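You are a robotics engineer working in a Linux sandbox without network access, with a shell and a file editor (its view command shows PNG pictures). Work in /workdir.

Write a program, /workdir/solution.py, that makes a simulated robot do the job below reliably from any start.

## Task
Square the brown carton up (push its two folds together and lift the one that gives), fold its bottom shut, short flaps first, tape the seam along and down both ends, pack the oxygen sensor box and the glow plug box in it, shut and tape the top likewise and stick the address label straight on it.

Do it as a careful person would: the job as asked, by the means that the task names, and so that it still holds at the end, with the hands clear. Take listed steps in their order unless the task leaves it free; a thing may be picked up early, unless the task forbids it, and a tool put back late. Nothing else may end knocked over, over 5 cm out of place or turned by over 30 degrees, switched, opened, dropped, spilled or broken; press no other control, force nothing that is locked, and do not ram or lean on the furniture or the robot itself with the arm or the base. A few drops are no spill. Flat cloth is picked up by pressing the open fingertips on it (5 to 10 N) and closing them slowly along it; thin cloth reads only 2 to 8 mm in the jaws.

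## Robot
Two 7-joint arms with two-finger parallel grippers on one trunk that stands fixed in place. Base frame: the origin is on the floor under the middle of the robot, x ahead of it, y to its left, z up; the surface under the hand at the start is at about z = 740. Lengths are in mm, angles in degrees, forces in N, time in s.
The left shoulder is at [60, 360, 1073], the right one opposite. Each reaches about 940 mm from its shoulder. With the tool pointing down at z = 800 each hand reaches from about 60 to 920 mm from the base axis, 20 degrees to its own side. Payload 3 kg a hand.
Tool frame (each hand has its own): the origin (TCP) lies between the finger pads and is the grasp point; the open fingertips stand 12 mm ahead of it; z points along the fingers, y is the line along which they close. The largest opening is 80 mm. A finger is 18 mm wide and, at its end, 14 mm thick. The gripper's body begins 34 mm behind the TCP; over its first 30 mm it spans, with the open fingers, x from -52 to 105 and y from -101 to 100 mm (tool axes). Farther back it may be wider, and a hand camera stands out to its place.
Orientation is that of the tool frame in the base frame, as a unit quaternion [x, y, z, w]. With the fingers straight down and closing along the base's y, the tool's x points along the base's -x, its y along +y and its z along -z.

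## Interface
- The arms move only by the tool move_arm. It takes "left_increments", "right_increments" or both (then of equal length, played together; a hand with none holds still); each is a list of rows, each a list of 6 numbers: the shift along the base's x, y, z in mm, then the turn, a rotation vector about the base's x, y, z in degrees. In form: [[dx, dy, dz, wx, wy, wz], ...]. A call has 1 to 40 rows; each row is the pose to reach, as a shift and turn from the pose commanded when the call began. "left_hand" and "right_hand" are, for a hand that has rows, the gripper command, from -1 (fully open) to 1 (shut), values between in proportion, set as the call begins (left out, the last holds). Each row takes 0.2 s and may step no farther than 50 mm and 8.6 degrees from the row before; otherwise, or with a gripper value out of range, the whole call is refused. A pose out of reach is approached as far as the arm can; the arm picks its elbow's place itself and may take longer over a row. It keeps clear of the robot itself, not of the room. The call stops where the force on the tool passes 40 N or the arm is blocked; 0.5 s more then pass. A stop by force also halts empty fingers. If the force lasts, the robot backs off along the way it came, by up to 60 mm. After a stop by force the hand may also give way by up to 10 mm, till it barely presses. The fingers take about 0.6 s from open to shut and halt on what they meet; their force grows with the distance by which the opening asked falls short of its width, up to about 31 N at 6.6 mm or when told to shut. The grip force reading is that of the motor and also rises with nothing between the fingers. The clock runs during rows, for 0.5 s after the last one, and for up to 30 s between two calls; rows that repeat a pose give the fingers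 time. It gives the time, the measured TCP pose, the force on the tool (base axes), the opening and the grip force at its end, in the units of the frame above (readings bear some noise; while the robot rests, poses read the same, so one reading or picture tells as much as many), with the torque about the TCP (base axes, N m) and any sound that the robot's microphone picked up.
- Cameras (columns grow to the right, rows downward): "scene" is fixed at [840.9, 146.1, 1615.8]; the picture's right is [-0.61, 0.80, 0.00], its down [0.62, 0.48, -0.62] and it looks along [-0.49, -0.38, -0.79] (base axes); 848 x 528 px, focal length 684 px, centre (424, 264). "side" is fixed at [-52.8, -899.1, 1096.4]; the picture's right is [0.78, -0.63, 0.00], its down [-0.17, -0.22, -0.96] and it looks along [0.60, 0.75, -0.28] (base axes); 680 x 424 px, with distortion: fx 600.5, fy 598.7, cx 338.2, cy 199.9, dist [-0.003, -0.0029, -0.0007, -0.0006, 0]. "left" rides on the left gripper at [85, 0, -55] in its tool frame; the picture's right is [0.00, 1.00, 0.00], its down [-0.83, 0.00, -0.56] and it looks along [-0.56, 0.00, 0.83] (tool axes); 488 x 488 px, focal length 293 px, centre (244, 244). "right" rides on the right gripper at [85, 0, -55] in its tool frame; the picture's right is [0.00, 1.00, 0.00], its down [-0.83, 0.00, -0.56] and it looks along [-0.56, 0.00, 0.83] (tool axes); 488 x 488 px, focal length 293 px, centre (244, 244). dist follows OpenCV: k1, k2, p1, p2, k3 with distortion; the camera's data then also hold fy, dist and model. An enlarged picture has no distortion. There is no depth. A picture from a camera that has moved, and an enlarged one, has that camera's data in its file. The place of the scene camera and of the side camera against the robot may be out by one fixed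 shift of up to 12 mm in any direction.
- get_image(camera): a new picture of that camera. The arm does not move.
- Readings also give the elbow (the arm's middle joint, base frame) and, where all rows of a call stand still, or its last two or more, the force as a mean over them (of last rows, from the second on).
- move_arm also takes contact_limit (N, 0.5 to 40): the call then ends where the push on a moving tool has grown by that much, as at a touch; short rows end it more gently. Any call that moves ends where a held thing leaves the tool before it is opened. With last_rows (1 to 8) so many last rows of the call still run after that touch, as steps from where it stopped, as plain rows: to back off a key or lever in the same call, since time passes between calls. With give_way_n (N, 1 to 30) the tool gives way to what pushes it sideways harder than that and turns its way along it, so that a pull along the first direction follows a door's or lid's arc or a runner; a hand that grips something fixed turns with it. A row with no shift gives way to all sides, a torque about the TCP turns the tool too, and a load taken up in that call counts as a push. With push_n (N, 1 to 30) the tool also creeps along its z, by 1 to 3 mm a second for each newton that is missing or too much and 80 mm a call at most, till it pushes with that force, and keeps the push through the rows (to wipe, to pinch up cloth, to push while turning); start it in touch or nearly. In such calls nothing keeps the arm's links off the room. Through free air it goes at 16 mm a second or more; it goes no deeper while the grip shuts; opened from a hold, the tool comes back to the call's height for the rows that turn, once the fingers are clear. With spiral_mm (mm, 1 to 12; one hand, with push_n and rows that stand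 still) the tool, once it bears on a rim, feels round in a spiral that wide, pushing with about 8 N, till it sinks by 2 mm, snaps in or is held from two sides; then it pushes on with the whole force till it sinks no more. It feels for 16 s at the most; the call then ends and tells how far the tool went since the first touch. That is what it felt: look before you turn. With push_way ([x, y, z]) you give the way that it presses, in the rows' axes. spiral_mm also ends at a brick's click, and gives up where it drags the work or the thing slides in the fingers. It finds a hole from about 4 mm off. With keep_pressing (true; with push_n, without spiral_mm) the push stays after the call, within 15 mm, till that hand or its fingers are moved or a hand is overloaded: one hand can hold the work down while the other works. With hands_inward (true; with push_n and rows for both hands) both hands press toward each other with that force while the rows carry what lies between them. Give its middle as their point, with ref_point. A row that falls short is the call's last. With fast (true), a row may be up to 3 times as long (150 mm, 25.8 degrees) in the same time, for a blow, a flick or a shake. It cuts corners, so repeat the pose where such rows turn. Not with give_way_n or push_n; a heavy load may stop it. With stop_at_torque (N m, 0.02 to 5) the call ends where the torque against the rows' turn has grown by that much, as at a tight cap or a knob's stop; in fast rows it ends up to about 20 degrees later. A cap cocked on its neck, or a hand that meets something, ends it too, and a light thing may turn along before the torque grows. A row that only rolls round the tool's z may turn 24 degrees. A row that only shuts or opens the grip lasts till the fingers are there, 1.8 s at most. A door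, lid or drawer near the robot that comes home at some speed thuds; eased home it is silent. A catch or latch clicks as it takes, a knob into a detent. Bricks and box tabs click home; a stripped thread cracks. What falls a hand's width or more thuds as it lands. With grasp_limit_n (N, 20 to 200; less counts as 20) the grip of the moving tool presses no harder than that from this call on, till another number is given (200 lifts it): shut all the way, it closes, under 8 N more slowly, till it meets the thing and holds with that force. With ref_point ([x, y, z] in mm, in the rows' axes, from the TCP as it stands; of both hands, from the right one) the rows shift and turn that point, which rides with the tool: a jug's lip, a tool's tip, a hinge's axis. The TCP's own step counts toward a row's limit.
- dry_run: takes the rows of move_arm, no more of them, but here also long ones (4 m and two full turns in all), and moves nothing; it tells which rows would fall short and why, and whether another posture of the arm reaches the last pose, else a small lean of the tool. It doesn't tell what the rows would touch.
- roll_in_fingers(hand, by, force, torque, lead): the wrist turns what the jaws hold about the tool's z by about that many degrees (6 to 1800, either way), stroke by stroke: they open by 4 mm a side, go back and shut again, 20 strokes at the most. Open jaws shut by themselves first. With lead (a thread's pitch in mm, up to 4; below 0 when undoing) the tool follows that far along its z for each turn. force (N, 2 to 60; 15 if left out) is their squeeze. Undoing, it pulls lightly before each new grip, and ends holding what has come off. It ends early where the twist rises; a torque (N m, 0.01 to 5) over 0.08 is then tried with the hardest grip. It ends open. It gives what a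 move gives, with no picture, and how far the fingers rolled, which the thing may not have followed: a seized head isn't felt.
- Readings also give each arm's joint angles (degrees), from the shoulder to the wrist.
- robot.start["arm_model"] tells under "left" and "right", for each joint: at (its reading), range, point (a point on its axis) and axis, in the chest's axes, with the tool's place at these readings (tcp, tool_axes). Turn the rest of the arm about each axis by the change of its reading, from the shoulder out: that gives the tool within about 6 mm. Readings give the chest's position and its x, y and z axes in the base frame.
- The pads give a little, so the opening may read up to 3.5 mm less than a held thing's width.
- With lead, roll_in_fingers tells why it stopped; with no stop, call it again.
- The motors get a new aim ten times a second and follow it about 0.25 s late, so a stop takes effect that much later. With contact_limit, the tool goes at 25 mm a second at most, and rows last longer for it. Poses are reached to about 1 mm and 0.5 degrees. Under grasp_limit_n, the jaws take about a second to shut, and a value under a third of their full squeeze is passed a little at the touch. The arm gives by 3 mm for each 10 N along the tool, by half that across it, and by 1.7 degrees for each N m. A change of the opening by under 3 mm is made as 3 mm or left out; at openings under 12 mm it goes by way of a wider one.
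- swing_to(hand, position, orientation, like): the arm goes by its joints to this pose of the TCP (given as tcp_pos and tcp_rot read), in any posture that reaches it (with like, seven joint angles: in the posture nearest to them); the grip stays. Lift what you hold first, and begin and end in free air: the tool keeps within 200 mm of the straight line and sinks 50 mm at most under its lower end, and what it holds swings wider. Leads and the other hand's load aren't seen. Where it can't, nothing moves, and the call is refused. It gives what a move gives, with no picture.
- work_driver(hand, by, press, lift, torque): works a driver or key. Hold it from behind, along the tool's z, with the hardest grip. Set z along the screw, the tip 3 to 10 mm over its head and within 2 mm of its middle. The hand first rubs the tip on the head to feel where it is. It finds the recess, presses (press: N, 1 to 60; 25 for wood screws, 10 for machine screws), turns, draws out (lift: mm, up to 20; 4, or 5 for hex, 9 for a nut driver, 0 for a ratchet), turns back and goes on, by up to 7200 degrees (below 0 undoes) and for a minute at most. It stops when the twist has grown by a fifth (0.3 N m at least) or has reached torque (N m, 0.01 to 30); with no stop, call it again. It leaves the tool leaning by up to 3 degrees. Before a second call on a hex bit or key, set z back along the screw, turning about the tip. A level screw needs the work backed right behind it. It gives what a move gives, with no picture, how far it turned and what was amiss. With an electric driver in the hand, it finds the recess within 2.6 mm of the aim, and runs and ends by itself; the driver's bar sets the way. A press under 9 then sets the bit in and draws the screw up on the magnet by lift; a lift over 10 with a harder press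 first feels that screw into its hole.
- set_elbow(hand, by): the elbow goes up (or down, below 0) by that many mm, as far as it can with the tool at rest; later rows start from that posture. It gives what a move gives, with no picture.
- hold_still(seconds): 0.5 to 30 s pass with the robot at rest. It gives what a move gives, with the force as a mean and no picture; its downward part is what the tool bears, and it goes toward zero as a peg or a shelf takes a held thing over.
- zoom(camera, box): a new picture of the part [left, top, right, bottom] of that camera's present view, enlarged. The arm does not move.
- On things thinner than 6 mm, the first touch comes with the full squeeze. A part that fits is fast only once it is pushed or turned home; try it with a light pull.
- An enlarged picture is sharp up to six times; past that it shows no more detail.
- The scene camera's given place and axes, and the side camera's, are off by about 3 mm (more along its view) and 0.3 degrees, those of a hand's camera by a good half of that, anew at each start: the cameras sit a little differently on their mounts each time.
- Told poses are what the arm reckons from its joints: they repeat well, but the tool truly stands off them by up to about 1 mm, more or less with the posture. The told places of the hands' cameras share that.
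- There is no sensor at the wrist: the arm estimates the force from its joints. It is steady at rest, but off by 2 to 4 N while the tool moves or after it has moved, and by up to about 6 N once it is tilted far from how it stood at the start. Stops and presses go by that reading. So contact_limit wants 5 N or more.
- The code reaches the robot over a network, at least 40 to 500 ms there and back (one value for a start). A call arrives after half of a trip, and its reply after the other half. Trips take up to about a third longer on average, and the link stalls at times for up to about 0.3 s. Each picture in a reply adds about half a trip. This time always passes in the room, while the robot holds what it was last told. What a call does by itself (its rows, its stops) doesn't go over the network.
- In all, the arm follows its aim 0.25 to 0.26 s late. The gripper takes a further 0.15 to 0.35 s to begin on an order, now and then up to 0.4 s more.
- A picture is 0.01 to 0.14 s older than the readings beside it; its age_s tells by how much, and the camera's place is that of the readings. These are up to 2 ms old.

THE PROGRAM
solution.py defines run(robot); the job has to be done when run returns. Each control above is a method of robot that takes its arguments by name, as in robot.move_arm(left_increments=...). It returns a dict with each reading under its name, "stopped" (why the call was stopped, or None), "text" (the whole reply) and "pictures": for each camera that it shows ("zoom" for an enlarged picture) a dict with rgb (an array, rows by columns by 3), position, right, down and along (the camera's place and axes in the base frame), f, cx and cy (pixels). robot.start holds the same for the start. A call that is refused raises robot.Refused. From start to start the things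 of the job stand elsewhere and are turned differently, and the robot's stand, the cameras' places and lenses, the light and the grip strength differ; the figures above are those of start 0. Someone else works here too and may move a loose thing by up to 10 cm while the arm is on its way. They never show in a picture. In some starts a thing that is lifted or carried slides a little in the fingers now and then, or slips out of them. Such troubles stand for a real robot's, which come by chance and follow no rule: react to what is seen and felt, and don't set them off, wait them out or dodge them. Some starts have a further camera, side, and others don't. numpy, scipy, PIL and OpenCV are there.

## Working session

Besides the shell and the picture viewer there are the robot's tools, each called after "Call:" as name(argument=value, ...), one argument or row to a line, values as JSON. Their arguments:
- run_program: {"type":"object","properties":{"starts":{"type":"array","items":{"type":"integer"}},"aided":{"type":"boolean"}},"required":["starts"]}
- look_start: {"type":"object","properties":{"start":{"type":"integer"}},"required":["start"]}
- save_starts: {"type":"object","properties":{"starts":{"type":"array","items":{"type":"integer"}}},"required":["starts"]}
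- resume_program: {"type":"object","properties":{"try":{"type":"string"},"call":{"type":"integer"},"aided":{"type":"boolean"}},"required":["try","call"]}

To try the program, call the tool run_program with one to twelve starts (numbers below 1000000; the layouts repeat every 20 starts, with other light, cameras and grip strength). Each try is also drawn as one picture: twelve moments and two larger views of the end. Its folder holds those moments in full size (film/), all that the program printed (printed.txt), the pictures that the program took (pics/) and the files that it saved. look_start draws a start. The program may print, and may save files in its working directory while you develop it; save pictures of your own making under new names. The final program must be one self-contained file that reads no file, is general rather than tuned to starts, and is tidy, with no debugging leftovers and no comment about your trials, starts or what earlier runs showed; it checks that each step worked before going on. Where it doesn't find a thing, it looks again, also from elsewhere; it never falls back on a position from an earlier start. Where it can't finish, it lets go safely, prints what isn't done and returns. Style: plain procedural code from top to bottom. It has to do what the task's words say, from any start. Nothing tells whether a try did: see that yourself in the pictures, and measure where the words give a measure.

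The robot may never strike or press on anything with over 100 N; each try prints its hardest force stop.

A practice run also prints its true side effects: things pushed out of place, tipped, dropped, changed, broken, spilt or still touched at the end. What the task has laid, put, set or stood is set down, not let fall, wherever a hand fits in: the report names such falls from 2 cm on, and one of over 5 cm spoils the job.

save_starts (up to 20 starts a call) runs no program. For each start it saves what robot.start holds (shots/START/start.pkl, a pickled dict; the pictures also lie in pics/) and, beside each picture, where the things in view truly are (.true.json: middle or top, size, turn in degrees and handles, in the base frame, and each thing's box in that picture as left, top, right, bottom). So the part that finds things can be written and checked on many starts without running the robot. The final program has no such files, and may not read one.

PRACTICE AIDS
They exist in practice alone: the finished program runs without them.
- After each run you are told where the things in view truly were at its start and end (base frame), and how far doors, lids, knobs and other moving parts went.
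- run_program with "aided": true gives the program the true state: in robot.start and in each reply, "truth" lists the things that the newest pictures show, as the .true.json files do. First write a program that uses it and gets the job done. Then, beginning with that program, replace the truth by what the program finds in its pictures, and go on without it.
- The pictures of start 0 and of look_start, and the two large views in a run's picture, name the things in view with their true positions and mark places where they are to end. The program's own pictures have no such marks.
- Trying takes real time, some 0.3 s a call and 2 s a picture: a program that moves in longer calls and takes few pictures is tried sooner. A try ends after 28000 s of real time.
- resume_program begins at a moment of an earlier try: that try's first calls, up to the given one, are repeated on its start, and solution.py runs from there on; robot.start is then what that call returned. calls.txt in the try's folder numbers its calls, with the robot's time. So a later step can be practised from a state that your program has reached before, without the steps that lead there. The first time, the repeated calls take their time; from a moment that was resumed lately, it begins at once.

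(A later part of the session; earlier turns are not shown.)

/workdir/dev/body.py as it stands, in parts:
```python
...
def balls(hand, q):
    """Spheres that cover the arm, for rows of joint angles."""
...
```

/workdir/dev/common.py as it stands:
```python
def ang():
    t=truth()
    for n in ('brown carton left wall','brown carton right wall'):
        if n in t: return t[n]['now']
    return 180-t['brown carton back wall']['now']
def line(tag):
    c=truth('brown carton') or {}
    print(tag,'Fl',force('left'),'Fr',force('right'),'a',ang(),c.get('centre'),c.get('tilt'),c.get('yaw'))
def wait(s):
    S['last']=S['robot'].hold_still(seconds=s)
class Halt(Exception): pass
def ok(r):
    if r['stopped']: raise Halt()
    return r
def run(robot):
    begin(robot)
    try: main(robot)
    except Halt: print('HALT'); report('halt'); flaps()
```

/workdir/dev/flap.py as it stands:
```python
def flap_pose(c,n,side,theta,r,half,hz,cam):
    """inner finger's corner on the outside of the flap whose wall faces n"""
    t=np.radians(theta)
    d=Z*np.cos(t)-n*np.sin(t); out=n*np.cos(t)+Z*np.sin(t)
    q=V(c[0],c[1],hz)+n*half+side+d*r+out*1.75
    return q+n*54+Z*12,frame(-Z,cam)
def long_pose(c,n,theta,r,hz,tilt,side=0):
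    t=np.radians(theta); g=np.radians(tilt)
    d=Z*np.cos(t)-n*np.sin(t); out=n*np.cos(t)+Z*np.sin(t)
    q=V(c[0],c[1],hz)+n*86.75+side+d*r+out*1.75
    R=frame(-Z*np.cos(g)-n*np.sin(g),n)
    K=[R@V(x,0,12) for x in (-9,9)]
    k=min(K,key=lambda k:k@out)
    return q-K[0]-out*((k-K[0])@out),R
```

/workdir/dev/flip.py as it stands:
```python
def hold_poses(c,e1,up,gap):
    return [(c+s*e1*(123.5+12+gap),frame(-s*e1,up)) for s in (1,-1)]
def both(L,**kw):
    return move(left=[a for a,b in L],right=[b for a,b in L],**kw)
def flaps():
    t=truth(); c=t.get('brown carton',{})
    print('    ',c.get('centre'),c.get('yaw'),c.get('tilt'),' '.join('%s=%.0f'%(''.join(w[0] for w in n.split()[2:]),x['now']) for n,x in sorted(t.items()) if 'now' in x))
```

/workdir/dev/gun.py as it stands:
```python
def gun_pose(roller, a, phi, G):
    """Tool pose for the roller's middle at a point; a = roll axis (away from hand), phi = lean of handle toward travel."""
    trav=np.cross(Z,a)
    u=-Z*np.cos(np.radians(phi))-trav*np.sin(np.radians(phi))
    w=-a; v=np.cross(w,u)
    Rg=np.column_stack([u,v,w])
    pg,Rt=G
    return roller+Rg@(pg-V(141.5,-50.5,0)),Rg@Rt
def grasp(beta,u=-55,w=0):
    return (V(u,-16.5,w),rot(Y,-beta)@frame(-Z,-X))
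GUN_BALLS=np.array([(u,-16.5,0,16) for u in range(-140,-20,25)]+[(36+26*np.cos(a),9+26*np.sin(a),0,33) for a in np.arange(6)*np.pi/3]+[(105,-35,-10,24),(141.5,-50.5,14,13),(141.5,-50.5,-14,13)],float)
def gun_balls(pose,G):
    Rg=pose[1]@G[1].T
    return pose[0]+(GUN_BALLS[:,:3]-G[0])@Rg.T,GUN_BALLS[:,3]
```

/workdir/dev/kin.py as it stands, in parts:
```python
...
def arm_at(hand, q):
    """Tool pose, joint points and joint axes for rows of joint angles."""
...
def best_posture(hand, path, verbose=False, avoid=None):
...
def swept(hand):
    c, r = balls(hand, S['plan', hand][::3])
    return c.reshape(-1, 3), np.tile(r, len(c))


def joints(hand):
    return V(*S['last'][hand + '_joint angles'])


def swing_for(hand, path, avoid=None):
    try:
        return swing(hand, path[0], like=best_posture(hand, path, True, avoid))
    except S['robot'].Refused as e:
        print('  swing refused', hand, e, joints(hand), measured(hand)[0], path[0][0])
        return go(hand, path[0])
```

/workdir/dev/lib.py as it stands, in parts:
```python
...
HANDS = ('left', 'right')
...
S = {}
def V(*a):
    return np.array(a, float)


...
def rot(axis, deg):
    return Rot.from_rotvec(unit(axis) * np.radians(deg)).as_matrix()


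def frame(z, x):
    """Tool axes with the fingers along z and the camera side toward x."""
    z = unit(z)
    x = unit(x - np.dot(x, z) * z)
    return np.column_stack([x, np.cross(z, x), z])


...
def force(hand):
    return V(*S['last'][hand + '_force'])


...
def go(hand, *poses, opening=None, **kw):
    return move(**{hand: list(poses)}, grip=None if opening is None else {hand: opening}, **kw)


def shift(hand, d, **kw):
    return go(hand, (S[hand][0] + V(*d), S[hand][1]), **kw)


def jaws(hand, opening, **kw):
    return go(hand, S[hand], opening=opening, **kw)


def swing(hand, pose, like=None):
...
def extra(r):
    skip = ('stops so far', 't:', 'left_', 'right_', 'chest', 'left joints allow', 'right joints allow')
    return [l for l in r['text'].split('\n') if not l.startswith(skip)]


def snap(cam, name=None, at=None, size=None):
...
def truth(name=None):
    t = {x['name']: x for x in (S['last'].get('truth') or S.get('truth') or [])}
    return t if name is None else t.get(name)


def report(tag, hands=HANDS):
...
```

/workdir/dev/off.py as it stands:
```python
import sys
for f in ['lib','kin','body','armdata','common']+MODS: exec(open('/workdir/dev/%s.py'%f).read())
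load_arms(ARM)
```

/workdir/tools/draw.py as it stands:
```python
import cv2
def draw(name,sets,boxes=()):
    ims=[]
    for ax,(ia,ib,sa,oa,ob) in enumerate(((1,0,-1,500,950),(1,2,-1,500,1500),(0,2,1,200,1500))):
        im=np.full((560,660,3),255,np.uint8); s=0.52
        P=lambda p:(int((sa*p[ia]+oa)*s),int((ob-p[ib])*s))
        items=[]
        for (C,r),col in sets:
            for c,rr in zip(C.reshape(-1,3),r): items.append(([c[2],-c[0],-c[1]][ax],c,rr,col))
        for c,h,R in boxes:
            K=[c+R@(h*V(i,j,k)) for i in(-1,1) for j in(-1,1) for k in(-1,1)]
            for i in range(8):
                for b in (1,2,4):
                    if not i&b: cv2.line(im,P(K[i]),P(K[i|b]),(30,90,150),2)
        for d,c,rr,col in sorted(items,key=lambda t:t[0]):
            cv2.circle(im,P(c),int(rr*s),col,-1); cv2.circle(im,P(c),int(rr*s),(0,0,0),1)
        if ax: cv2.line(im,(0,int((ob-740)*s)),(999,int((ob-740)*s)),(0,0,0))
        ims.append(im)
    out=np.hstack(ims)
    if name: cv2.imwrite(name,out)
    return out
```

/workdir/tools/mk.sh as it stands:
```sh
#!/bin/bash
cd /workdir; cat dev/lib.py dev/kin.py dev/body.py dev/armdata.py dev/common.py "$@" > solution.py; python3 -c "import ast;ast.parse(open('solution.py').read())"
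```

View /workdir/out/layouts.png

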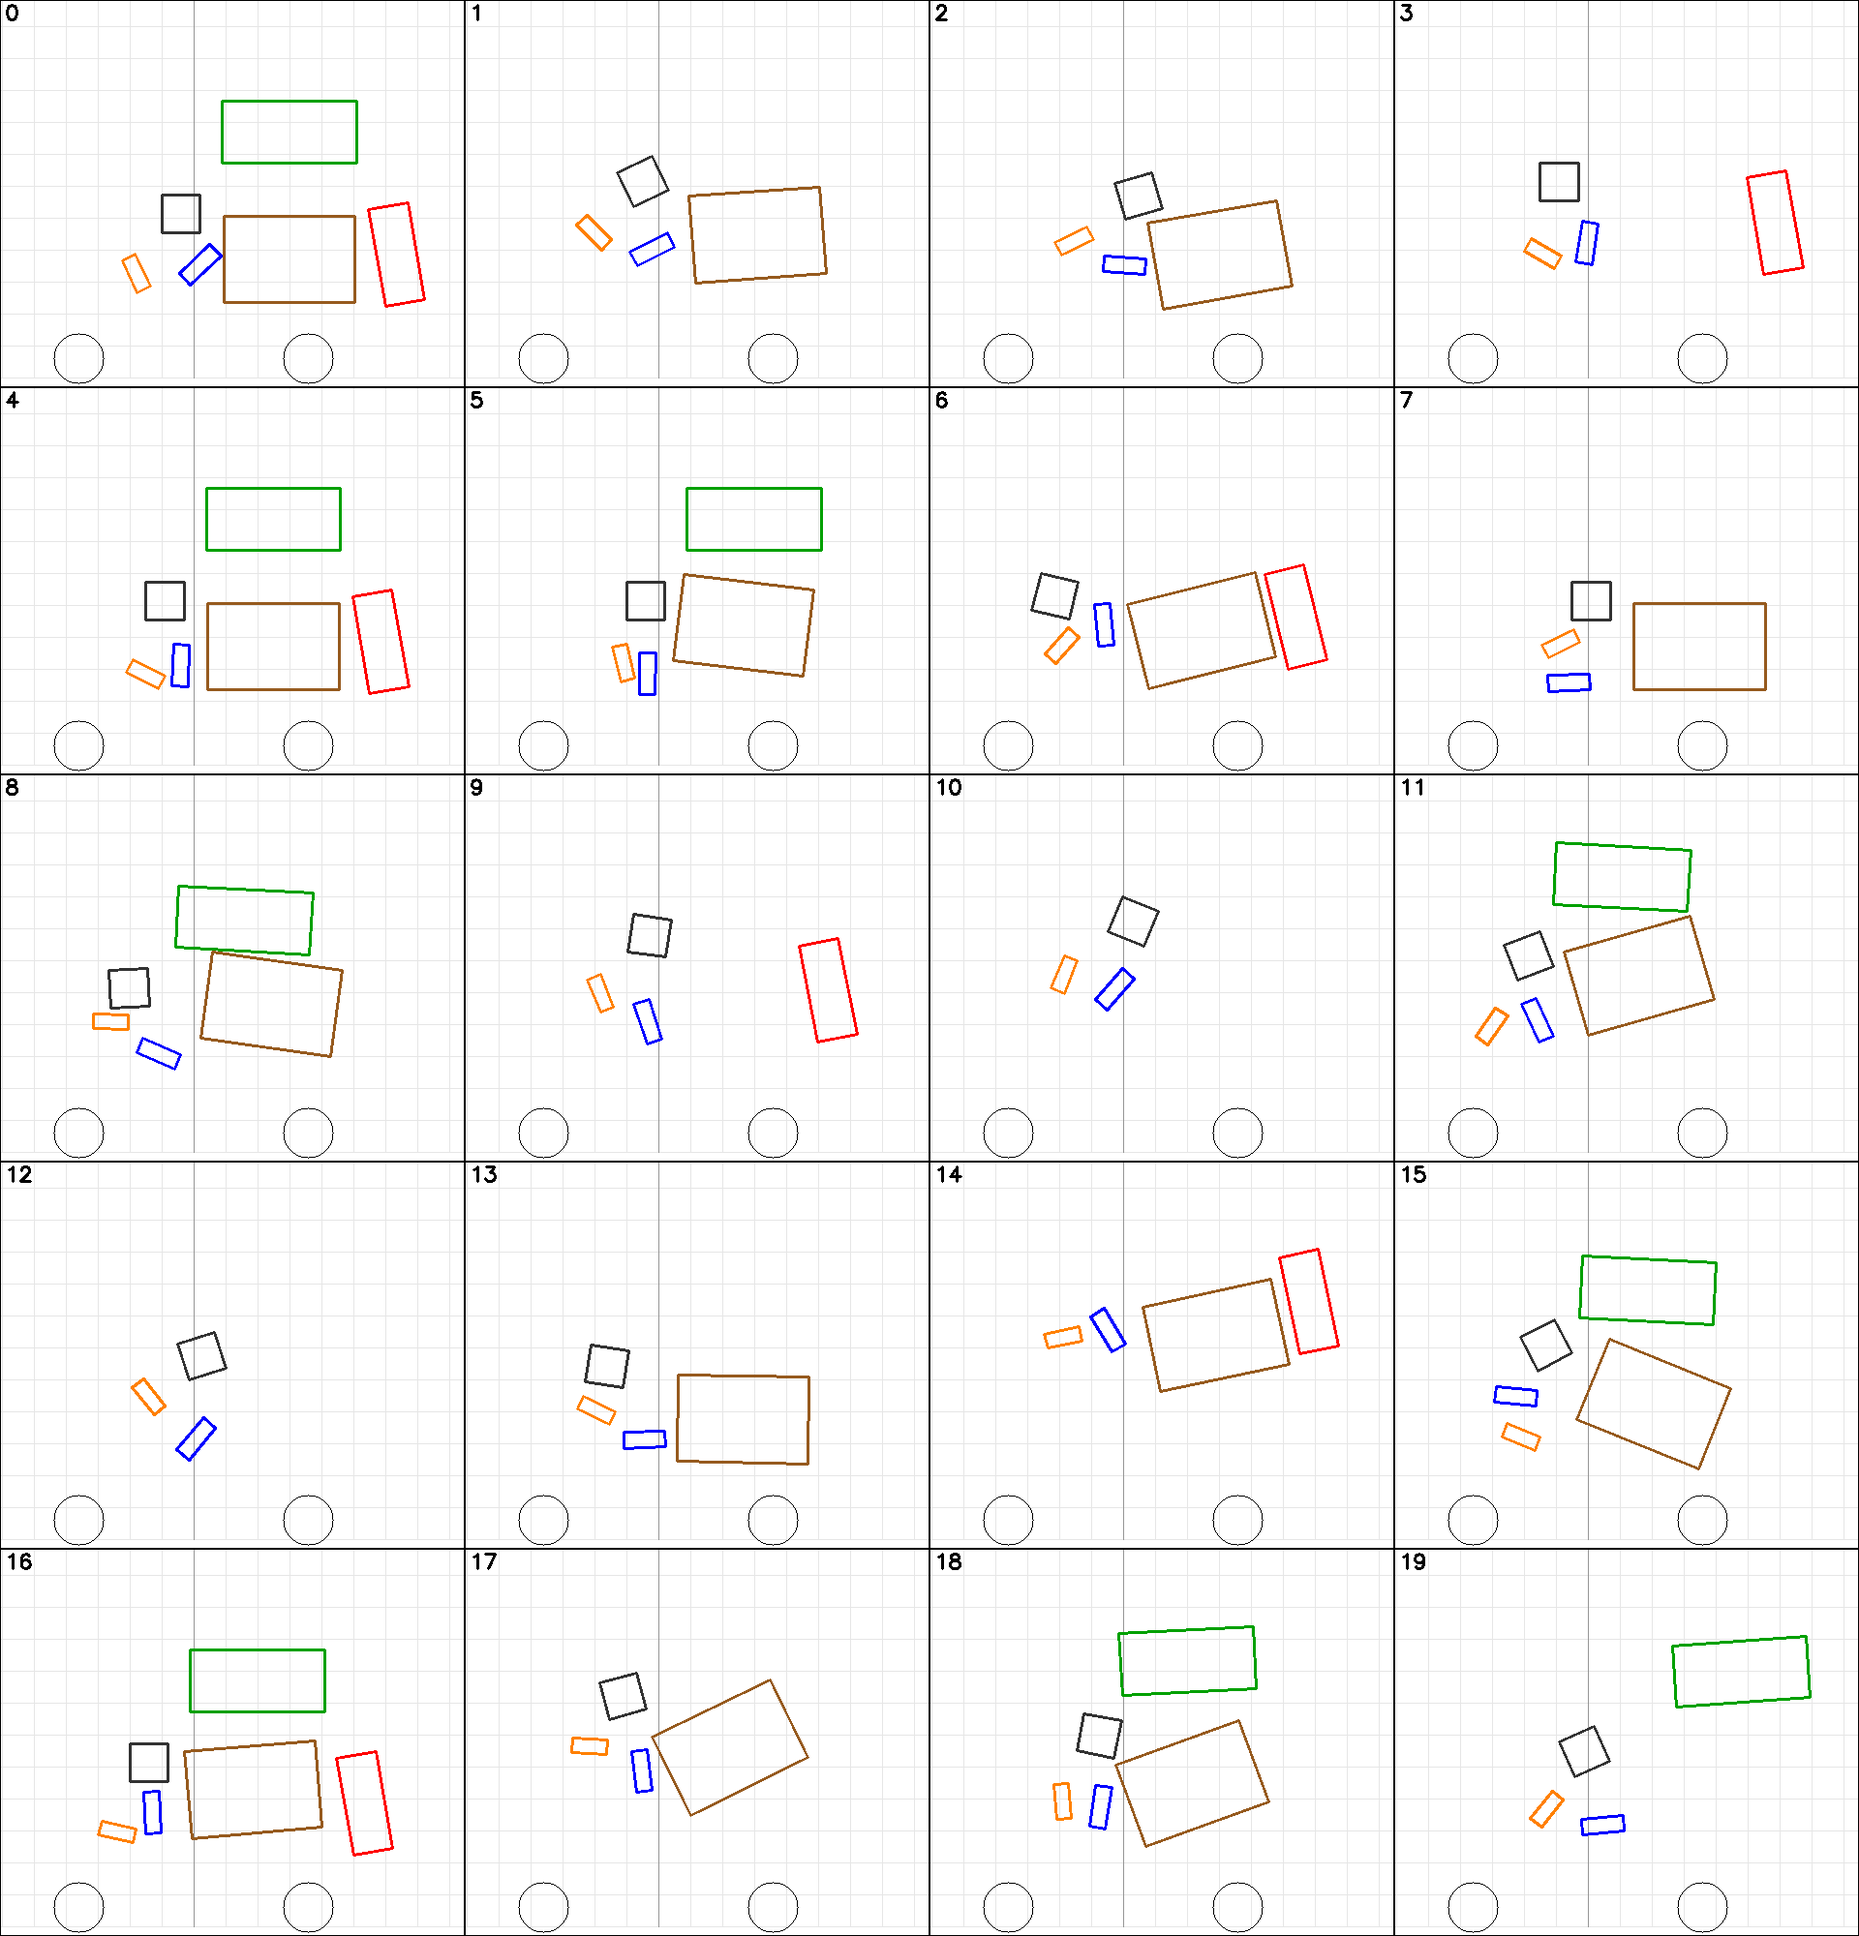

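```bash
cd /workdir; cat >> dev/common.py <<'E'
def carton_now():
    t=truth('brown carton'); e1=-rot(Z,t['yaw'])@X; e2=np.cross(e1,Z)
    return V(*t['centre'])+e2*86.75,e1,e2
E
cat > dev/e15.py <<'E'
def tape_path(c,az,top,G,keys):
    a=rot(Z,az)@X; t=np.cross(Z,a); o=V(c[0],c[1],top)
    return [gun_pose(o+t*s+Z*h,a,phi,G) for s,h,phi in keys]
def main(robot):
    c,e1,e2=carton_now(); print(c,e1); c[2]=877
    c1=V(420,-240,877)
    path=[hold_poses(c+(c1-c)*k+Z*8,rot(Z,-29*k)@e1,Z,-3.5) for k in np.linspace(0,1,5)]
    near=hold_poses(c,e1,Z,25); high=hold_poses(c+Z*220,e1,Z,70)
    for i,h in list(enumerate(HANDS))[::-1]: swing_for(h,[high[i],near[i]]+[p[i] for p in path])
    ok(both([near,hold_poses(c,e1,Z,3)],grip={'left':45,'right':45}))
    ok(both([hold_poses(c,e1,Z,-3.5)],step=3))
    ok(both(path,step=15,turn=4))
    e1=rot(Z,-29)@e1; e2=np.cross(e1,Z)
    ok(both([hold_poses(c1,e1,Z,-3.5)],step=5)); line('down')
    ok(both([hold_poses(c1,e1,Z,8)],step=5))
    ok(both([hold_poses(c1+Z*60,e1,Z,15),hold_poses(c1+Z*220,e1,Z,60)])); flaps()
    c,e1,e2=carton_now(); print(c,e1)
    G=grasp(25,-60,3); g=V(384,-586,769); Rg=rot(Z,10); gp=(g+Rg@G[0],Rg@G[1])
    swing_for('right',[(gp[0]+Z*250,gp[1]),gp])
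    ok(go('right',(gp[0]+Z*60,gp[1]),opening=60)); ok(go('right',gp,step=10)); report('at gun',['right'])
    jaws('right',0); wait(1); report('grip',['right'])
    ok(go('right',(gp[0]+Z*40,gp[1]),step=8)); ok(go('right',(gp[0]+Z*250,gp[1]))); snap('right','gun'); print(truth('red tape gun'))
    H=lambda z:(V(c[0],c[1],z+12)-e1*95,frame(-Z,-e1))
    swing_for('left',[H(1060),H(930)])
    ok(go('left',H(985),opening=80))
    for z,o in ((965,80),(955,70),(945,50),(936,30),(930,14),(926,14)):
        ok(go('left',H(z),opening=o,step=4)); line('z%d'%z); flaps()
    snap('left','hold')
E
tools/mk.sh dev/flip.py dev/flap.py dev/gun.py dev/e15.py
```

```text
(no output)
```

Call:
resume_program(
  try="029_start4",
  call=64,
  aided=true,
)

```text
start 4: the program ran to its end; ended at 235 s after 25 calls; force stops 0; side effects: order carton back bottom is still touched; order carton front bottom is still touched; order gun is still touched; picture: runs/030_start4/film.png
truly, at the start (base frame, mm): brown carton middle [370.0, -165.0, 742.0], turned -90.0 degrees; oxygen sensor box middle [310.0, 40.0, 760.0], turned -2.0 degrees; brown carton inside top [325.0, -165.0, 828.0], turned -90.0 degrees; glow plug box middle [283.0, 150.0, 757.0], turned -118.0 degrees; address label middle [485.0, 90.0, 815.0], turned -90.0 degrees; brown carton back top flap middle [464.0, -335.0, 752.0], turned to 0.0 degrees (shut 90.0, open 0.0); leaflet middle [769.0, -250.0, 873.0], turned -90.0 degrees; brown carton back wall middle [370.0, -335.0, 752.0], turned to 178.0 degrees (shut 90.0, open 0.0); red tape gun middle [384.0, -586.0, 769.0], turned 10.0 degrees; brown carton front top flap middle [464.0, -165.0, 742.0], turned to 0.0 degrees (shut 90.0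, open 0.0); label feeder middle [511.0, 90.0, 777.0], turned -90.0 degrees; brown carton left top flap middle [460.0, -130.0, 749.0], turned to 0.0 degrees (shut 90.0, open 0.0); brown carton back bottom flap middle [276.0, -335.0, 752.0], turned to 0.0 degrees (shut 90.0, open 0.0); brown carton left wall middle [370.0, -130.0, 749.0], turned to 2.0 degrees (shut 90.0, open 0.0); brown carton front bottom flap middle [276.0, -165.0, 742.0], turned to 0.0 degrees (shut 90.0, open 0.0)
truly, at the end (base frame, mm): brown carton middle [355.0, -185.0, 876.0], turned -130.0 degrees; oxygen sensor box middle [310.0, 40.0, 760.0], turned -2.0 degrees; brown carton inside top [421.0, -241.0, 921.0], turned -130.0 degrees; glow plug box middle [283.0, 150.0, 757.0], turned -118.0 degrees; address label middle [485.0, 90.0, 815.0], turned -90.0 degrees; brown carton right bottom flap middle [371.0, -301.0, 923.0], turned to 89.8 degrees (shut 90.0, open 0.0); brown carton right wall middle [343.0, -334.0, 876.0], turned to 89.8 degrees (shut 90.0, open 0.0); red tape gun middle [383.0, -585.0, 1019.0], turned 10.0 degrees; brown carton back bottom flap middle [455.0, -269.0, 927.0], turned to 90.1 degrees (shut 90.0, open 0.0); brown carton front bottom flap middle [388.0, -213.0, 927.0], turned to 90.1 degrees (shut 90.0, open 0.0); brown carton back wall middle [488.0, -297.0, 876.0], turned to 90.2 degrees (shut 90.0, open 0.0); brown carton right top flap middle [343.0, -334.0, 787.0], turned to 0.0 degrees (shut 90.0, open 0.0); brown carton left bottom flap middle [472.0, -180.0, 923.0], turned to 89.8 degrees (shut 90.0, open 0.0); brown carton back top flap middle [487.0, -296.0, 783.0], turned to 1.1 degrees (shut 90.0, open 0.0); brown carton front top flap middle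 [355.0, -186.0, 783.0], turned to 1.1 degrees (shut 90.0, open 0.0); brown carton left wall middle [499.0, -147.0, 876.0], turned to 89.8 degrees (shut 90.0, open 0.0)
truly, parts that move: brown carton back top flap turns from 90 (shut) to 0 (open) degrees: 0 at the start, 0 to 1.1 on the way, 1.1 at the end; brown carton back wall turns from 90 (shut) to 0 (open) degrees: 178 at the start, 90 to 178 on the way, 90.2 at the end; brown carton front top flap turns from 90 (shut) to 0 (open) degrees: 0 at the start, 0 to 1.4 on the way, 1.1 at the end; brown carton left top flap turns from 90 (shut) to 0 (open) degrees: 0 at the start, 0 to 0 on the way, 0 at the end; brown carton back bottom flap turns from 90 (shut) to 0 (open) degrees: 0 at the start, 0 to 90.3 on the way, 90.1 at the end; brown carton left wall turns from 90 (shut) to 0 (open) degrees: 2 at the start, 2 to 90 on the way, 89.8 at the end; brown carton front bottom flap turns from 90 (shut) to 0 (open) degrees: 0 at the start, 0 to 90.3 on the way, 90.1 at the end; brown carton left bottom flap turns from 90 (shut) to 0 (open) degrees: 87.2 at the start, 87.1 to 90 on the way, 89.8 at the end
[ 420.2 -233.6  876. ] [0.2 1.  0. ]
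    right score -3.9 miss 0.0 room 0 [-25.  -9. -24. 147.  58. 112.  37.] -> [-22.  14. -20. 171.  88.  95.  -5.]
    left score 4.5 miss 0.0 room 0 [ 15.   3.  10. 134. 100.  80.  42.] -> [24. 54.  8. 86. 77. 93. 40.]
down Fl [4.8 7.7 4.5] Fr [-5.6 -5.   2.6] a 89.8 [355.0, -184.0, 877.0] 90 -130.0
  short right [ 325.5 -352.8  909.5] [ 294.3 -389.8 1097. ] ['right hand out of reach, approached as far as the arm can: row 2 (row 2: joint 4 at its end (1 is at the shoulder); short by 28.0 mm and 0.0 degrees)']
     [354.0, -185.0, 876.0] -130.0 90 bbf=52 btf=1 bw=90 fbf=51 ftf=1 lbf=88 ltf=0 lw=90 rbf=88 rtf=0 rw=90
[ 420.5 -240.8  876. ] [0.6 0.8 0. ]
    right score 1.4 miss 0.1 room 0 [-59. -35.  10. 162.  39.  46. -87.] -> [ -47.   17.    6.  152.  103.   18. -153.]
at gun t=210 | r p[ 328. -613.  772.] F[-2.3  0.4  1.4] o60.0 
grip t=213 | r p[ 328. -613.  772.] F[-1.8  0.4  1.3] o22.0 
{'name': 'red tape gun', 'centre': [383.0, -585.0, 1019.0], 'size': [307.0, 125.0, 58.0], 'yaw': 10.0, 'tilt': 0, 'foot_top_z': [990.0, 1048.0], 'handles': [[294.0, -618.0, 1019.0]]}
    left score -1.1 miss 0.0 room 0 [-81. -51. 120.  62.  42.  87.  99.] -> [-78. -57. 124.  74.  47.  73.  95.]
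z965 Fl [1.  0.7 2.3] Fr [-1.1  1.  -3.7] a 89.8 [354.0, -185.0, 876.0] 90 -130.0
     [354.0, -185.0, 876.0] -130.0 90 bbf=52 btf=1 bw=90 fbf=52 ftf=1 lbf=88 lw=90 rbf=88 rtf=0 rw=90
z955 Fl [1.6 0.8 3.8] Fr [-1.1  1.  -3.7] a 89.9 [354.0, -185.0, 876.0] 90 -130.0
     [354.0, -185.0, 876.0] -130.0 90 bbf=63 btf=1 bw=90 fbf=62 ftf=1 lbf=88 lw=90 rbf=88 rtf=0 rw=90
z945 Fl [0.  0.  5.8] Fr [-1.1  1.  -3.7] a 89.9 [354.0, -185.0, 876.0] 90 -130.0
     [354.0, -185.0, 876.0] -130.0 90 bbf=73 btf=1 bw=90 fbf=74 ftf=1 lbf=89 lw=90 rbf=89 rtf=0 rw=90
z936 Fl [0.1 0.6 6.3] Fr [-1.2  1.1 -3.7] a 89.9 [355.0, -185.0, 876.0] 90 -130.0
     [355.0, -185.0, 876.0] -130.0 90 bbf=82 btf=1 bw=90 fbf=82 ftf=1 lbf=89 lw=90 rbf=89 rtf=0 rw=90
z930 Fl [0.4 0.3 5.5] Fr [-1.1  1.1 -3.8] a 89.8 [355.0, -185.0, 876.0] 90 -130.0
     [355.0, -185.0, 876.0] -130.0 90 bbf=87 btf=1 bw=90 fbf=87 ftf=1 lbf=90 lw=90 rbf=90 rtf=0 rw=90
z926 Fl [0.3 1.2 7.3] Fr [-1.1  1.1 -3.6] a 89.8 [355.0, -185.0, 876.0] 90 -130.0
     [355.0, -185.0, 876.0] -130.0 90 bbf=90 btf=1 bw=90 fbf=90 ftf=1 lbf=90 lw=90 rbf=90 rtf=0 rw=90
```

```bash
cd /workdir
tail -2 runs/030*/calls.txt; cat > dev/e16.py <<'E'
def tape_path(c,az,top,G,keys):
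    a=rot(Z,az)@X; t=np.cross(Z,a); o=V(c[0],c[1],top)
    return [gun_pose(o+t*s+Z*h,a,phi,G) for s,h,phi in keys]
def main(robot):
    c=V(421,-241,876); G=grasp(25,-60,3)
    T=lambda *keys: tape_path(c,140,929,G,keys)
    t=rot(Z,230)@X
    def info(tag):
        g=truth('red tape gun') or {}
        print(tag,'Fr',force('right'),'T',V(*S['last']['right_wrist_torque']).round(2).tolist(),'o',S['last']['right_opening'],'Fl',force('left'),g.get('centre'),g.get('tilt'),extra(S['last'])); flaps()
    ok(shift('left',(0,0,-4)))
    cl,rl=balls('left',joints('left')[None])
    path=T((-200,120,-25),(-170,-50,-25),(-135,-50,-25),(-135,12,-20),(-30,12,0),(135,12,50),(135,-55,55))
    q=best_posture('right',path[:5],True,(cl[0],rl)); best_posture('right',path,True)
    ok(shift('right',(100,0,150)))
    ok(swing('right',path[0],like=q)); info('swung')
    ok(go('right',path[1],*T((-145,-50,-25)),step=15)); info('near')
    for s in (-138,-135,-132,-129,-126):
        ok(go('right',*T((s,-50,-25)),step=3)); info('s%d'%s)
        if abs(force('right')@t)>7: break
    snap('right','wall'); snap('scene','wall',at=c+V(0,0,50),size=400)
    ok(go('right',*T((s,-25,-25)),step=4)); info('up1')
    ok(go('right',*T((s,0,-25)),step=4)); info('up2')
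    snap('right','edge'); snap('scene','edge',at=c+V(0,0,50),size=400)
    r=-123.5-s
    ok(go('right',*T(*[(-123.5-r*np.cos(a),-(12-r)*np.sin(a)*0.5+r*np.sin(a),-25+10*np.sin(a)) for a in np.linspace(0,np.pi/2,5)]),step=3)); info('over')
    ok(go('right',*T((-80,5,-5)),step=5)); info('top1')
    ok(go('right',*T((-30,5,0)),step=5)); info('top2')
    snap('right','top'); snap('left','top'); snap('scene','top',at=c+V(0,0,50),size=400)
    print(S['last'].get('truth'))
E
tools/mk.sh dev/flip.py dev/flap.py dev/gun.py dev/e16.py
```

```text
88 234.2 s move_arm
89 234.5 s get_image
```

Call:
resume_program(
  try="030_start4",
  call=89,
  aided=true,
)

```text
start 4: the program crashed; ended at 237 s after 3 calls; force stops 0; side effects: order carton back bottom is still touched; order carton front bottom is still touched; picture: runs/031_start4/film.png
truly, at the start (base frame, mm): brown carton middle [370.0, -165.0, 742.0], turned -90.0 degrees; oxygen sensor box middle [310.0, 40.0, 760.0], turned -2.0 degrees; brown carton inside top [325.0, -165.0, 828.0], turned -90.0 degrees; glow plug box middle [283.0, 150.0, 757.0], turned -118.0 degrees; address label middle [485.0, 90.0, 815.0], turned -90.0 degrees; brown carton back top flap middle [464.0, -335.0, 752.0], turned to 0.0 degrees (shut 90.0, open 0.0); leaflet middle [769.0, -250.0, 873.0], turned -90.0 degrees; brown carton back wall middle [370.0, -335.0, 752.0], turned to 178.0 degrees (shut 90.0, open 0.0); red tape gun middle [384.0, -586.0, 769.0], turned 10.0 degrees; brown carton front top flap middle [464.0, -165.0, 742.0], turned to 0.0 degrees (shut 90.0, open 0.0); label feeder middle [511.0, 90.0, 777.0], turned -90.0 degrees; brown carton left top flap middle [460.0, -130.0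, 749.0], turned to 0.0 degrees (shut 90.0, open 0.0); brown carton back bottom flap middle [276.0, -335.0, 752.0], turned to 0.0 degrees (shut 90.0, open 0.0); brown carton left wall middle [370.0, -130.0, 749.0], turned to 2.0 degrees (shut 90.0, open 0.0); brown carton front bottom flap middle [276.0, -165.0, 742.0], turned to 0.0 degrees (shut 90.0, open 0.0)
truly, at the end (base frame, mm): brown carton middle [354.0, -184.0, 876.0], turned -130.0 degrees; oxygen sensor box middle [310.0, 40.0, 760.0], turned -2.0 degrees; brown carton inside top [420.0, -240.0, 921.0], turned -130.0 degrees; glow plug box middle [283.0, 150.0, 757.0], turned -118.0 degrees; address label middle [485.0, 90.0, 815.0], turned -90.0 degrees; brown carton right bottom flap middle [370.0, -300.0, 923.0], turned to 90.0 degrees (shut 90.0, open 0.0); brown carton right wall middle [342.0, -334.0, 876.0], turned to 89.9 degrees (shut 90.0, open 0.0); brown carton back bottom flap middle [454.0, -268.0, 927.0], turned to 90.3 degrees (shut 90.0, open 0.0); brown carton front bottom flap middle [387.0, -212.0, 927.0], turned to 90.3 degrees (shut 90.0, open 0.0); brown carton back wall middle [487.0, -296.0, 876.0], turned to 90.1 degrees (shut 90.0, open 0.0); brown carton right top flap middle [342.0, -333.0, 787.0], turned to 0.0 degrees (shut 90.0, open 0.0); brown carton left bottom flap middle [471.0, -180.0, 923.0], turned to 90.0 degrees (shut 90.0, open 0.0); brown carton back top flap middle [486.0, -296.0, 783.0], turned to 1.1 degrees (shut 90.0, open 0.0); brown carton front top flap middle [354.0, -185.0, 783.0], turned to 1.0 degrees (shut 90.0, open 0.0); brown carton left wall middle [499.0, -147.0, 876.0], turned to 89.9 degrees (shut 90.0, open 0.0); brown carton left top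 flap middle [499.0, -147.0, 787.0], turned to 0.0 degrees (shut 90.0, open 0.0)
truly, parts that move: brown carton back top flap turns from 90 (shut) to 0 (open) degrees: 0 at the start, 0 to 1.1 on the way, 1.1 at the end; brown carton back wall turns from 90 (shut) to 0 (open) degrees: 178 at the start, 90.1 to 178 on the way, 90.1 at the end; brown carton front top flap turns from 90 (shut) to 0 (open) degrees: 0 at the start, 0 to 1.4 on the way, 1 at the end; brown carton left top flap turns from 90 (shut) to 0 (open) degrees: 0 at the start, 0 to 0 on the way, 0 at the end; brown carton back bottom flap turns from 90 (shut) to 0 (open) degrees: 0 at the start, 0 to 90.3 on the way, 90.3 at the end; brown carton left wall turns from 90 (shut) to 0 (open) degrees: 2 at the start, 2 to 89.9 on the way, 89.9 at the end; brown carton front bottom flap turns from 90 (shut) to 0 (open) degrees: 0 at the start, 0 to 90.3 on the way, 90.3 at the end; brown carton right bottom flap turns from 90 (shut) to 0 (open) degrees: 88.1 at the start, 87.7 to 90 on the way, 90 at the end
   no posture right [ 626.4   -0.9 1217.3]
   no posture right [ 626.4   -0.9 1217.3]
Traceback (most recent call last):
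  File "solution.py", line 347, in run
    try: main(robot)
         ~~~~^^^^^^^
  File "solution.py", line 402, in main
    ok(swing('right',path[0],like=q)); info('swung')
       ~~~~~^^^^^^^^^^^^^^^^^^^^^^^^
  File "solution.py", line 116, in swing
    r = S['last'] = S['robot'].swing_to(hand=hand, position=[float(v) for v in pose[0]], orientation=[float(v) for v in Rot.from_matrix(pose[1]).as_quat()], **kw)
                    ~~~~~~~~~~~~~~~~~~~^^^^^^^^^^^^^^^^^^^^^^^^^^^^^^^^^^^^^^^^^^^^^^^^^^^^^^^^^^^^^^^^^^^^^^^^^^^^^^^^^^^^^^^^^^^^^^^^^^^^^^^^^^^^^^^^^^^^^^^^^^^
Refused: it found no way there; nothing moved
```

```bash
cd /workdir; cat >> dev/gun.py <<'E'
def tape_path(c,az,top,G,keys):
    a=rot(Z,az)@X; t=np.cross(Z,a); o=V(c[0],c[1],top)
    return [gun_pose(o+t*s+Z*h,a,phi,G) for s,h,phi in keys]
E
cat > out/o5.py <<'E'
MODS=['flip','gun']; exec(open('/workdir/dev/off.py').read()); exec(open('/workdir/tools/draw.py').read())
c=V(421,-241,876); G=grasp(25,-60,3); T=lambda *keys: tape_path(c,140,929,G,keys)
ql=V(-78,-57,124,74,47,73,95); cl,rl=balls('left',ql[None])
for p0 in (0,-10,-20):
  path=T((-165,40,p0+10),(-160,-50,p0),(-135,-50,p0),(-135,12,p0),(-30,12,0),(135,12,50),(135,-55,55))
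  q=best_posture('right',path[:5],True,(cl[0],rl)); q=best_posture('right',path,True)
  if p0==0:
    rows=S['plan','right']; ims=[]
    for k in (4,len(rows)//2):
        p,R,_,_=arm_at('right',rows[k][None])
        ims.append(draw(None,[(balls('right',rows[k][None]),(200,200,255)),((cl,rl),(255,220,200)),(gun_balls((p[0],R[0]),G),(0,120,255))],[(V(421,-241,835),V(88,123,95),rot(Z,140))]))
    cv2.imwrite('out/t.png',cv2.resize(np.vstack(ims),None,fx=0.75,fy=0.75,interpolation=cv2.INTER_AREA))
E
python3 out/o5.py
```

```text
    right score 5.5 miss 0.0 room 22 [  6.  13.   2.  97.  51. 112.  43.] -> [  3.   5.  -1. 111.  42. 115.  42.]
    right score 13.6 miss 0.0 room 0 [ -2.  14.  11.  97.  49. 111.  44.] -> [-23.  -5. -22. 145.  16. 114. -46.]
    right score 3.3 miss 0.0 room 22 [  6.  21.   6.  86.  49. 114.  56.] -> [  1.   5.   1. 111.  42. 115.  42.]
    right score 11.4 miss 0.0 room 0 [  1.  21.  12.  86.  48. 113.  56.] -> [-23.  -5. -22. 145.  16. 114. -46.]
    right score -25.6 miss 0.1 room -26 [ 27.  32. -21.  72.  59. 125.  64.] -> [ 30.   5. -29. 111.  43. 116.  40.]
    right score 8.4 miss 0.0 room 0 [  4.  31.  12.  74.  47. 116.  69.] -> [-23.  -5. -23. 145.  16. 114. -46.]
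```

View /workdir/out/t.png

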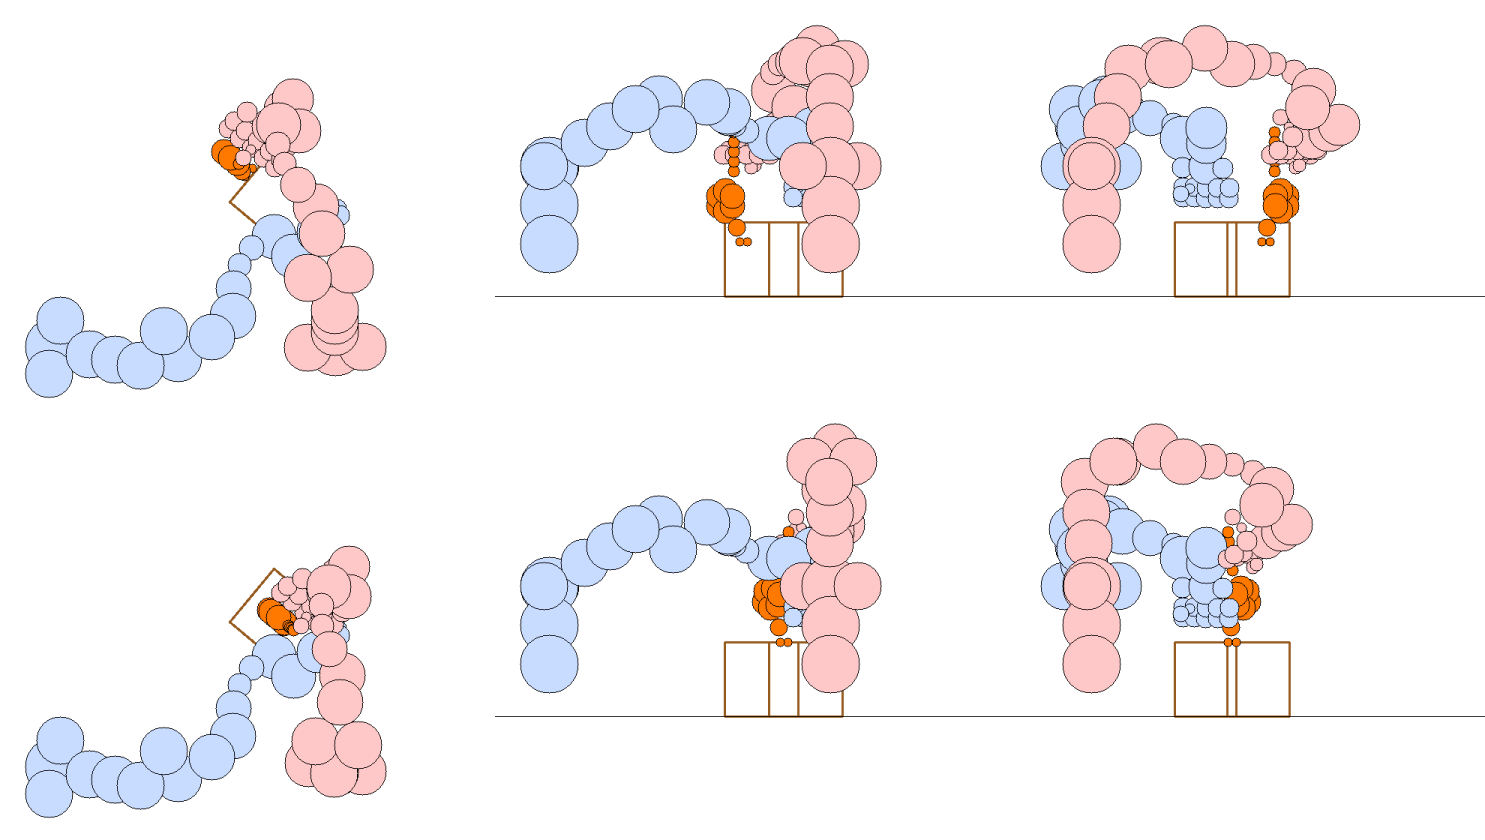

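```bash
cd /workdir; sed -n 78,82p runs/030*/calls.txt; cat > dev/e16.py <<'E'
def info(tag):
    g=truth('red tape gun') or {}
    print(tag,'Fr',force('right'),'T',V(*S['last']['right_wrist_torque']).round(2).tolist(),'o',S['last']['right_opening'],'Fl',force('left'),g.get('centre'),g.get('tilt'),extra(S['last'])); flaps()
def main(robot):
    c=V(421,-241,876); G=grasp(25,-60,3)
    T=lambda *keys: tape_path(c,140,929,G,keys)
    t=rot(Z,230)@X
    path=T((-185,60,10),(-160,-50,-10),(-135,-50,-10),(-135,12,-10),(-30,12,0),(135,12,50),(135,-55,55))
    q=best_posture('right',path,True)
    ok(shift('right',(100,0,150)))
    ok(swing('right',T((-185,110,20))[0],like=q)); info('swung')
    ok(go('right',*path[:2],*T((-145,-50,-10)),step=15)); info('near')
    H=lambda z:(V(c[0],c[1],z+12)+t*95,frame(-Z,t))
    swing_for('left',[H(1030),H(930)],swept('right') if 0 else None)
    ok(go('left',H(965),opening=80))
    for z,o in ((955,70),(945,50),(936,30),(922,14)):
        ok(go('left',H(z),opening=o,step=4))
    info('held')
    for s in (-138,-135,-132,-129,-126):
        ok(go('right',*T((s,-50,-10)),step=3)); info('s%d'%s)
        if abs(force('right')@t)>7: break
    snap('right','wall'); snap('scene','wall',at=c+V(0,0,50),size=400)
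    ok(go('right',*T((s,-25,-10)),step=4)); info('up1')
    ok(go('right',*T((s,0,-10)),step=4)); info('up2')
    snap('right','edge'); snap('scene','edge',at=c+V(0,0,50),size=400)
    r=-123.5-s
    ok(go('right',*T(*[(-123.5-r*np.cos(a),r*np.sin(a),-10) for a in np.linspace(0,np.pi/2,5)]),step=3)); info('over')
    ok(go('right',*T((-80,7,-5)),step=5)); info('top1')
    ok(go('right',*T((-30,7,0)),step=5)); info('top2')
    snap('right','top'); snap('left','top'); snap('scene','top',at=c+V(0,0,50),size=400)
    print([x for x in S['last'].get('truth') if 'carton' not in x['name']])
E
tools/mk.sh dev/flip.py dev/flap.py dev/gun.py dev/e16.py
```

```text
78 215.2 s move_arm
79 217.5 s move_arm
80 217.8 s get_image
81 223.5 s swing_to
82 224.9 s move_arm
```

Call:
resume_program(
  try="030_start4",
  call=80,
  aided=true,
)

```text
start 4: the program ran to its end; ended at 226 s after 3 calls; force stops 1, the hardest at 44 N; side effects: order gun is still touched; picture: runs/032_start4/film.png
truly, at the start (base frame, mm): brown carton middle [370.0, -165.0, 742.0], turned -90.0 degrees; oxygen sensor box middle [310.0, 40.0, 760.0], turned -2.0 degrees; brown carton inside top [325.0, -165.0, 828.0], turned -90.0 degrees; glow plug box middle [283.0, 150.0, 757.0], turned -118.0 degrees; address label middle [485.0, 90.0, 815.0], turned -90.0 degrees; brown carton back top flap middle [464.0, -335.0, 752.0], turned to 0.0 degrees (shut 90.0, open 0.0); leaflet middle [769.0, -250.0, 873.0], turned -90.0 degrees; brown carton back wall middle [370.0, -335.0, 752.0], turned to 178.0 degrees (shut 90.0, open 0.0); red tape gun middle [384.0, -586.0, 769.0], turned 10.0 degrees; brown carton front top flap middle [464.0, -165.0, 742.0], turned to 0.0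 degrees (shut 90.0, open 0.0); label feeder middle [511.0, 90.0, 777.0], turned -90.0 degrees; brown carton left top flap middle [460.0, -130.0, 749.0], turned to 0.0 degrees (shut 90.0, open 0.0); brown carton back bottom flap middle [276.0, -335.0, 752.0], turned to 0.0 degrees (shut 90.0, open 0.0); brown carton left wall middle [370.0, -130.0, 749.0], turned to 2.0 degrees (shut 90.0, open 0.0); brown carton front bottom flap middle [276.0, -165.0, 742.0], turned to 0.0 degrees (shut 90.0, open 0.0)
truly, at the end (base frame, mm): brown carton middle [354.0, -185.0, 876.0], turned -130.0 degrees; oxygen sensor box middle [310.0, 40.0, 760.0], turned -2.0 degrees; brown carton inside top [421.0, -240.0, 921.0], turned -130.0 degrees; glow plug box middle [283.0, 150.0, 757.0], turned -118.0 degrees; address label middle [485.0, 90.0, 815.0], turned -90.0 degrees; brown carton left wall middle [499.0, -147.0, 876.0], turned to 89.7 degrees (shut 90.0, open 0.0); brown carton left bottom flap middle [471.0, -180.0, 925.0], turned to 87.5 degrees (shut 90.0, open 0.0); red tape gun middle [559.0, -76.0, 1150.0], turned 51.0 degrees; brown carton left top flap middle [499.0, -147.0, 787.0], turned to 0.0 degrees (shut 90.0, open 0.0); brown carton front bottom flap middle [380.0, -206.0, 954.0], turned to 51.1 degrees (shut 90.0, open 0.0); brown carton back bottom flap middle [462.0, -274.0, 954.0], turned to 51.9 degrees (shut 90.0, open 0.0); brown carton back wall middle [488.0, -296.0, 876.0], turned to 90.3 degrees (shut 90.0, open 0.0); brown carton front top flap middle [355.0, -185.0, 783.0], turned to 0.8 degrees (shut 90.0, open 0.0); brown carton back top flap middle [487.0, -296.0, 783.0], turned to 0.8 degrees (shut 90.0, open 0.0); brown carton right bottom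 flap middle [371.0, -301.0, 925.0], turned to 87.7 degrees (shut 90.0, open 0.0); label feeder middle [511.0, 90.0, 777.0], turned -90.0 degrees
truly, parts that move: brown carton back top flap turns from 90 (shut) to 0 (open) degrees: 0 at the start, 0 to 0.8 on the way, 0.8 at the end; brown carton back wall turns from 90 (shut) to 0 (open) degrees: 178 at the start, 90.3 to 178 on the way, 90.3 at the end; brown carton front top flap turns from 90 (shut) to 0 (open) degrees: 0 at the start, 0 to 1.4 on the way, 0.8 at the end; brown carton left top flap turns from 90 (shut) to 0 (open) degrees: 0 at the start, 0 to 0 on the way, 0 at the end; brown carton back bottom flap turns from 90 (shut) to 0 (open) degrees: 0 at the start, 0 to 52.4 on the way, 51.9 at the end; brown carton left wall turns from 90 (shut) to 0 (open) degrees: 2 at the start, 2 to 89.8 on the way, 89.7 at the end; brown carton front bottom flap turns from 90 (shut) to 0 (open) degrees: 0 at the start, 0 to 51.7 on the way, 51.1 at the end; brown carton right bottom flap turns from 90 (shut) to 0 (open) degrees: 88.1 at the start, 87.7 to 88.1 on the way, 87.7 at the end
    right score 11.4 miss 0.0 room 0 [ -0.  16.  11.  91.  51. 112.  47.] -> [-22.  -5. -24. 145.  16. 114. -45.]
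swung Fr [0.4 1.9 0.8] T [-0.75, -0.48, 0.22] o 22.0 Fl [0.5 1.4 1.9] [539.0, -99.0, 1190.0] 90 []
     [354.0, -185.0, 876.0] -130.0 90 bbf=52 btf=1 bw=90 fbf=51 ftf=1 lbf=88 ltf=0 lw=90 rbf=88 rw=90
  stopped: stopped in row 6 (right hand): the force on the tool passed its limit at 44 N (the readings are from after the stop); the commanded pose is now the measured one
HALT
halt t=226 | l p[ 517. -121.  925.] F[ 1.2  1.7 -7.1] o44.8 | r p[ 544. -100. 1202.] F[-0.3 -0.4  7.8] o22.0 ['stopped in row 6 (right hand): the force on the tool passed its limit at 44 N (the readings are from after the stop); the commanded pose is now the measured one']
     [354.0, -185.0, 876.0] -130.0 90 bbf=52 btf=1 bw=90 fbf=51 ftf=1 lbf=88 ltf=0 lw=90 rbf=88 rw=90
```

```bash
cd /workdir; python3 - <<'E'
s=open('dev/e16.py').read()
s=s.replace("    ok(shift('right',(100,0,150)))\n","    ok(shift('left',(20,25,150))); swing_for('left',[(V(300,100,1080),frame(-Z,-X))])\n    ok(shift('right',(100,0,150)))\n")
s=s.replace("swing_for('left',[H(1030),H(930)],swept('right') if 0 else None)","""w=(V(300,-150,1030),frame(-Z,t)); cr,rr=balls('right',joints('right')[None])
    swing_for('left',[w,H(1020),H(930)],(cr[0],rr)); ok(go('left',H(1020),opening=80))""")
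open('dev/e16.py','w').write(s)
E
tools/mk.sh dev/flip.py dev/flap.py dev/gun.py dev/e16.py
```

```text
(no output)
```

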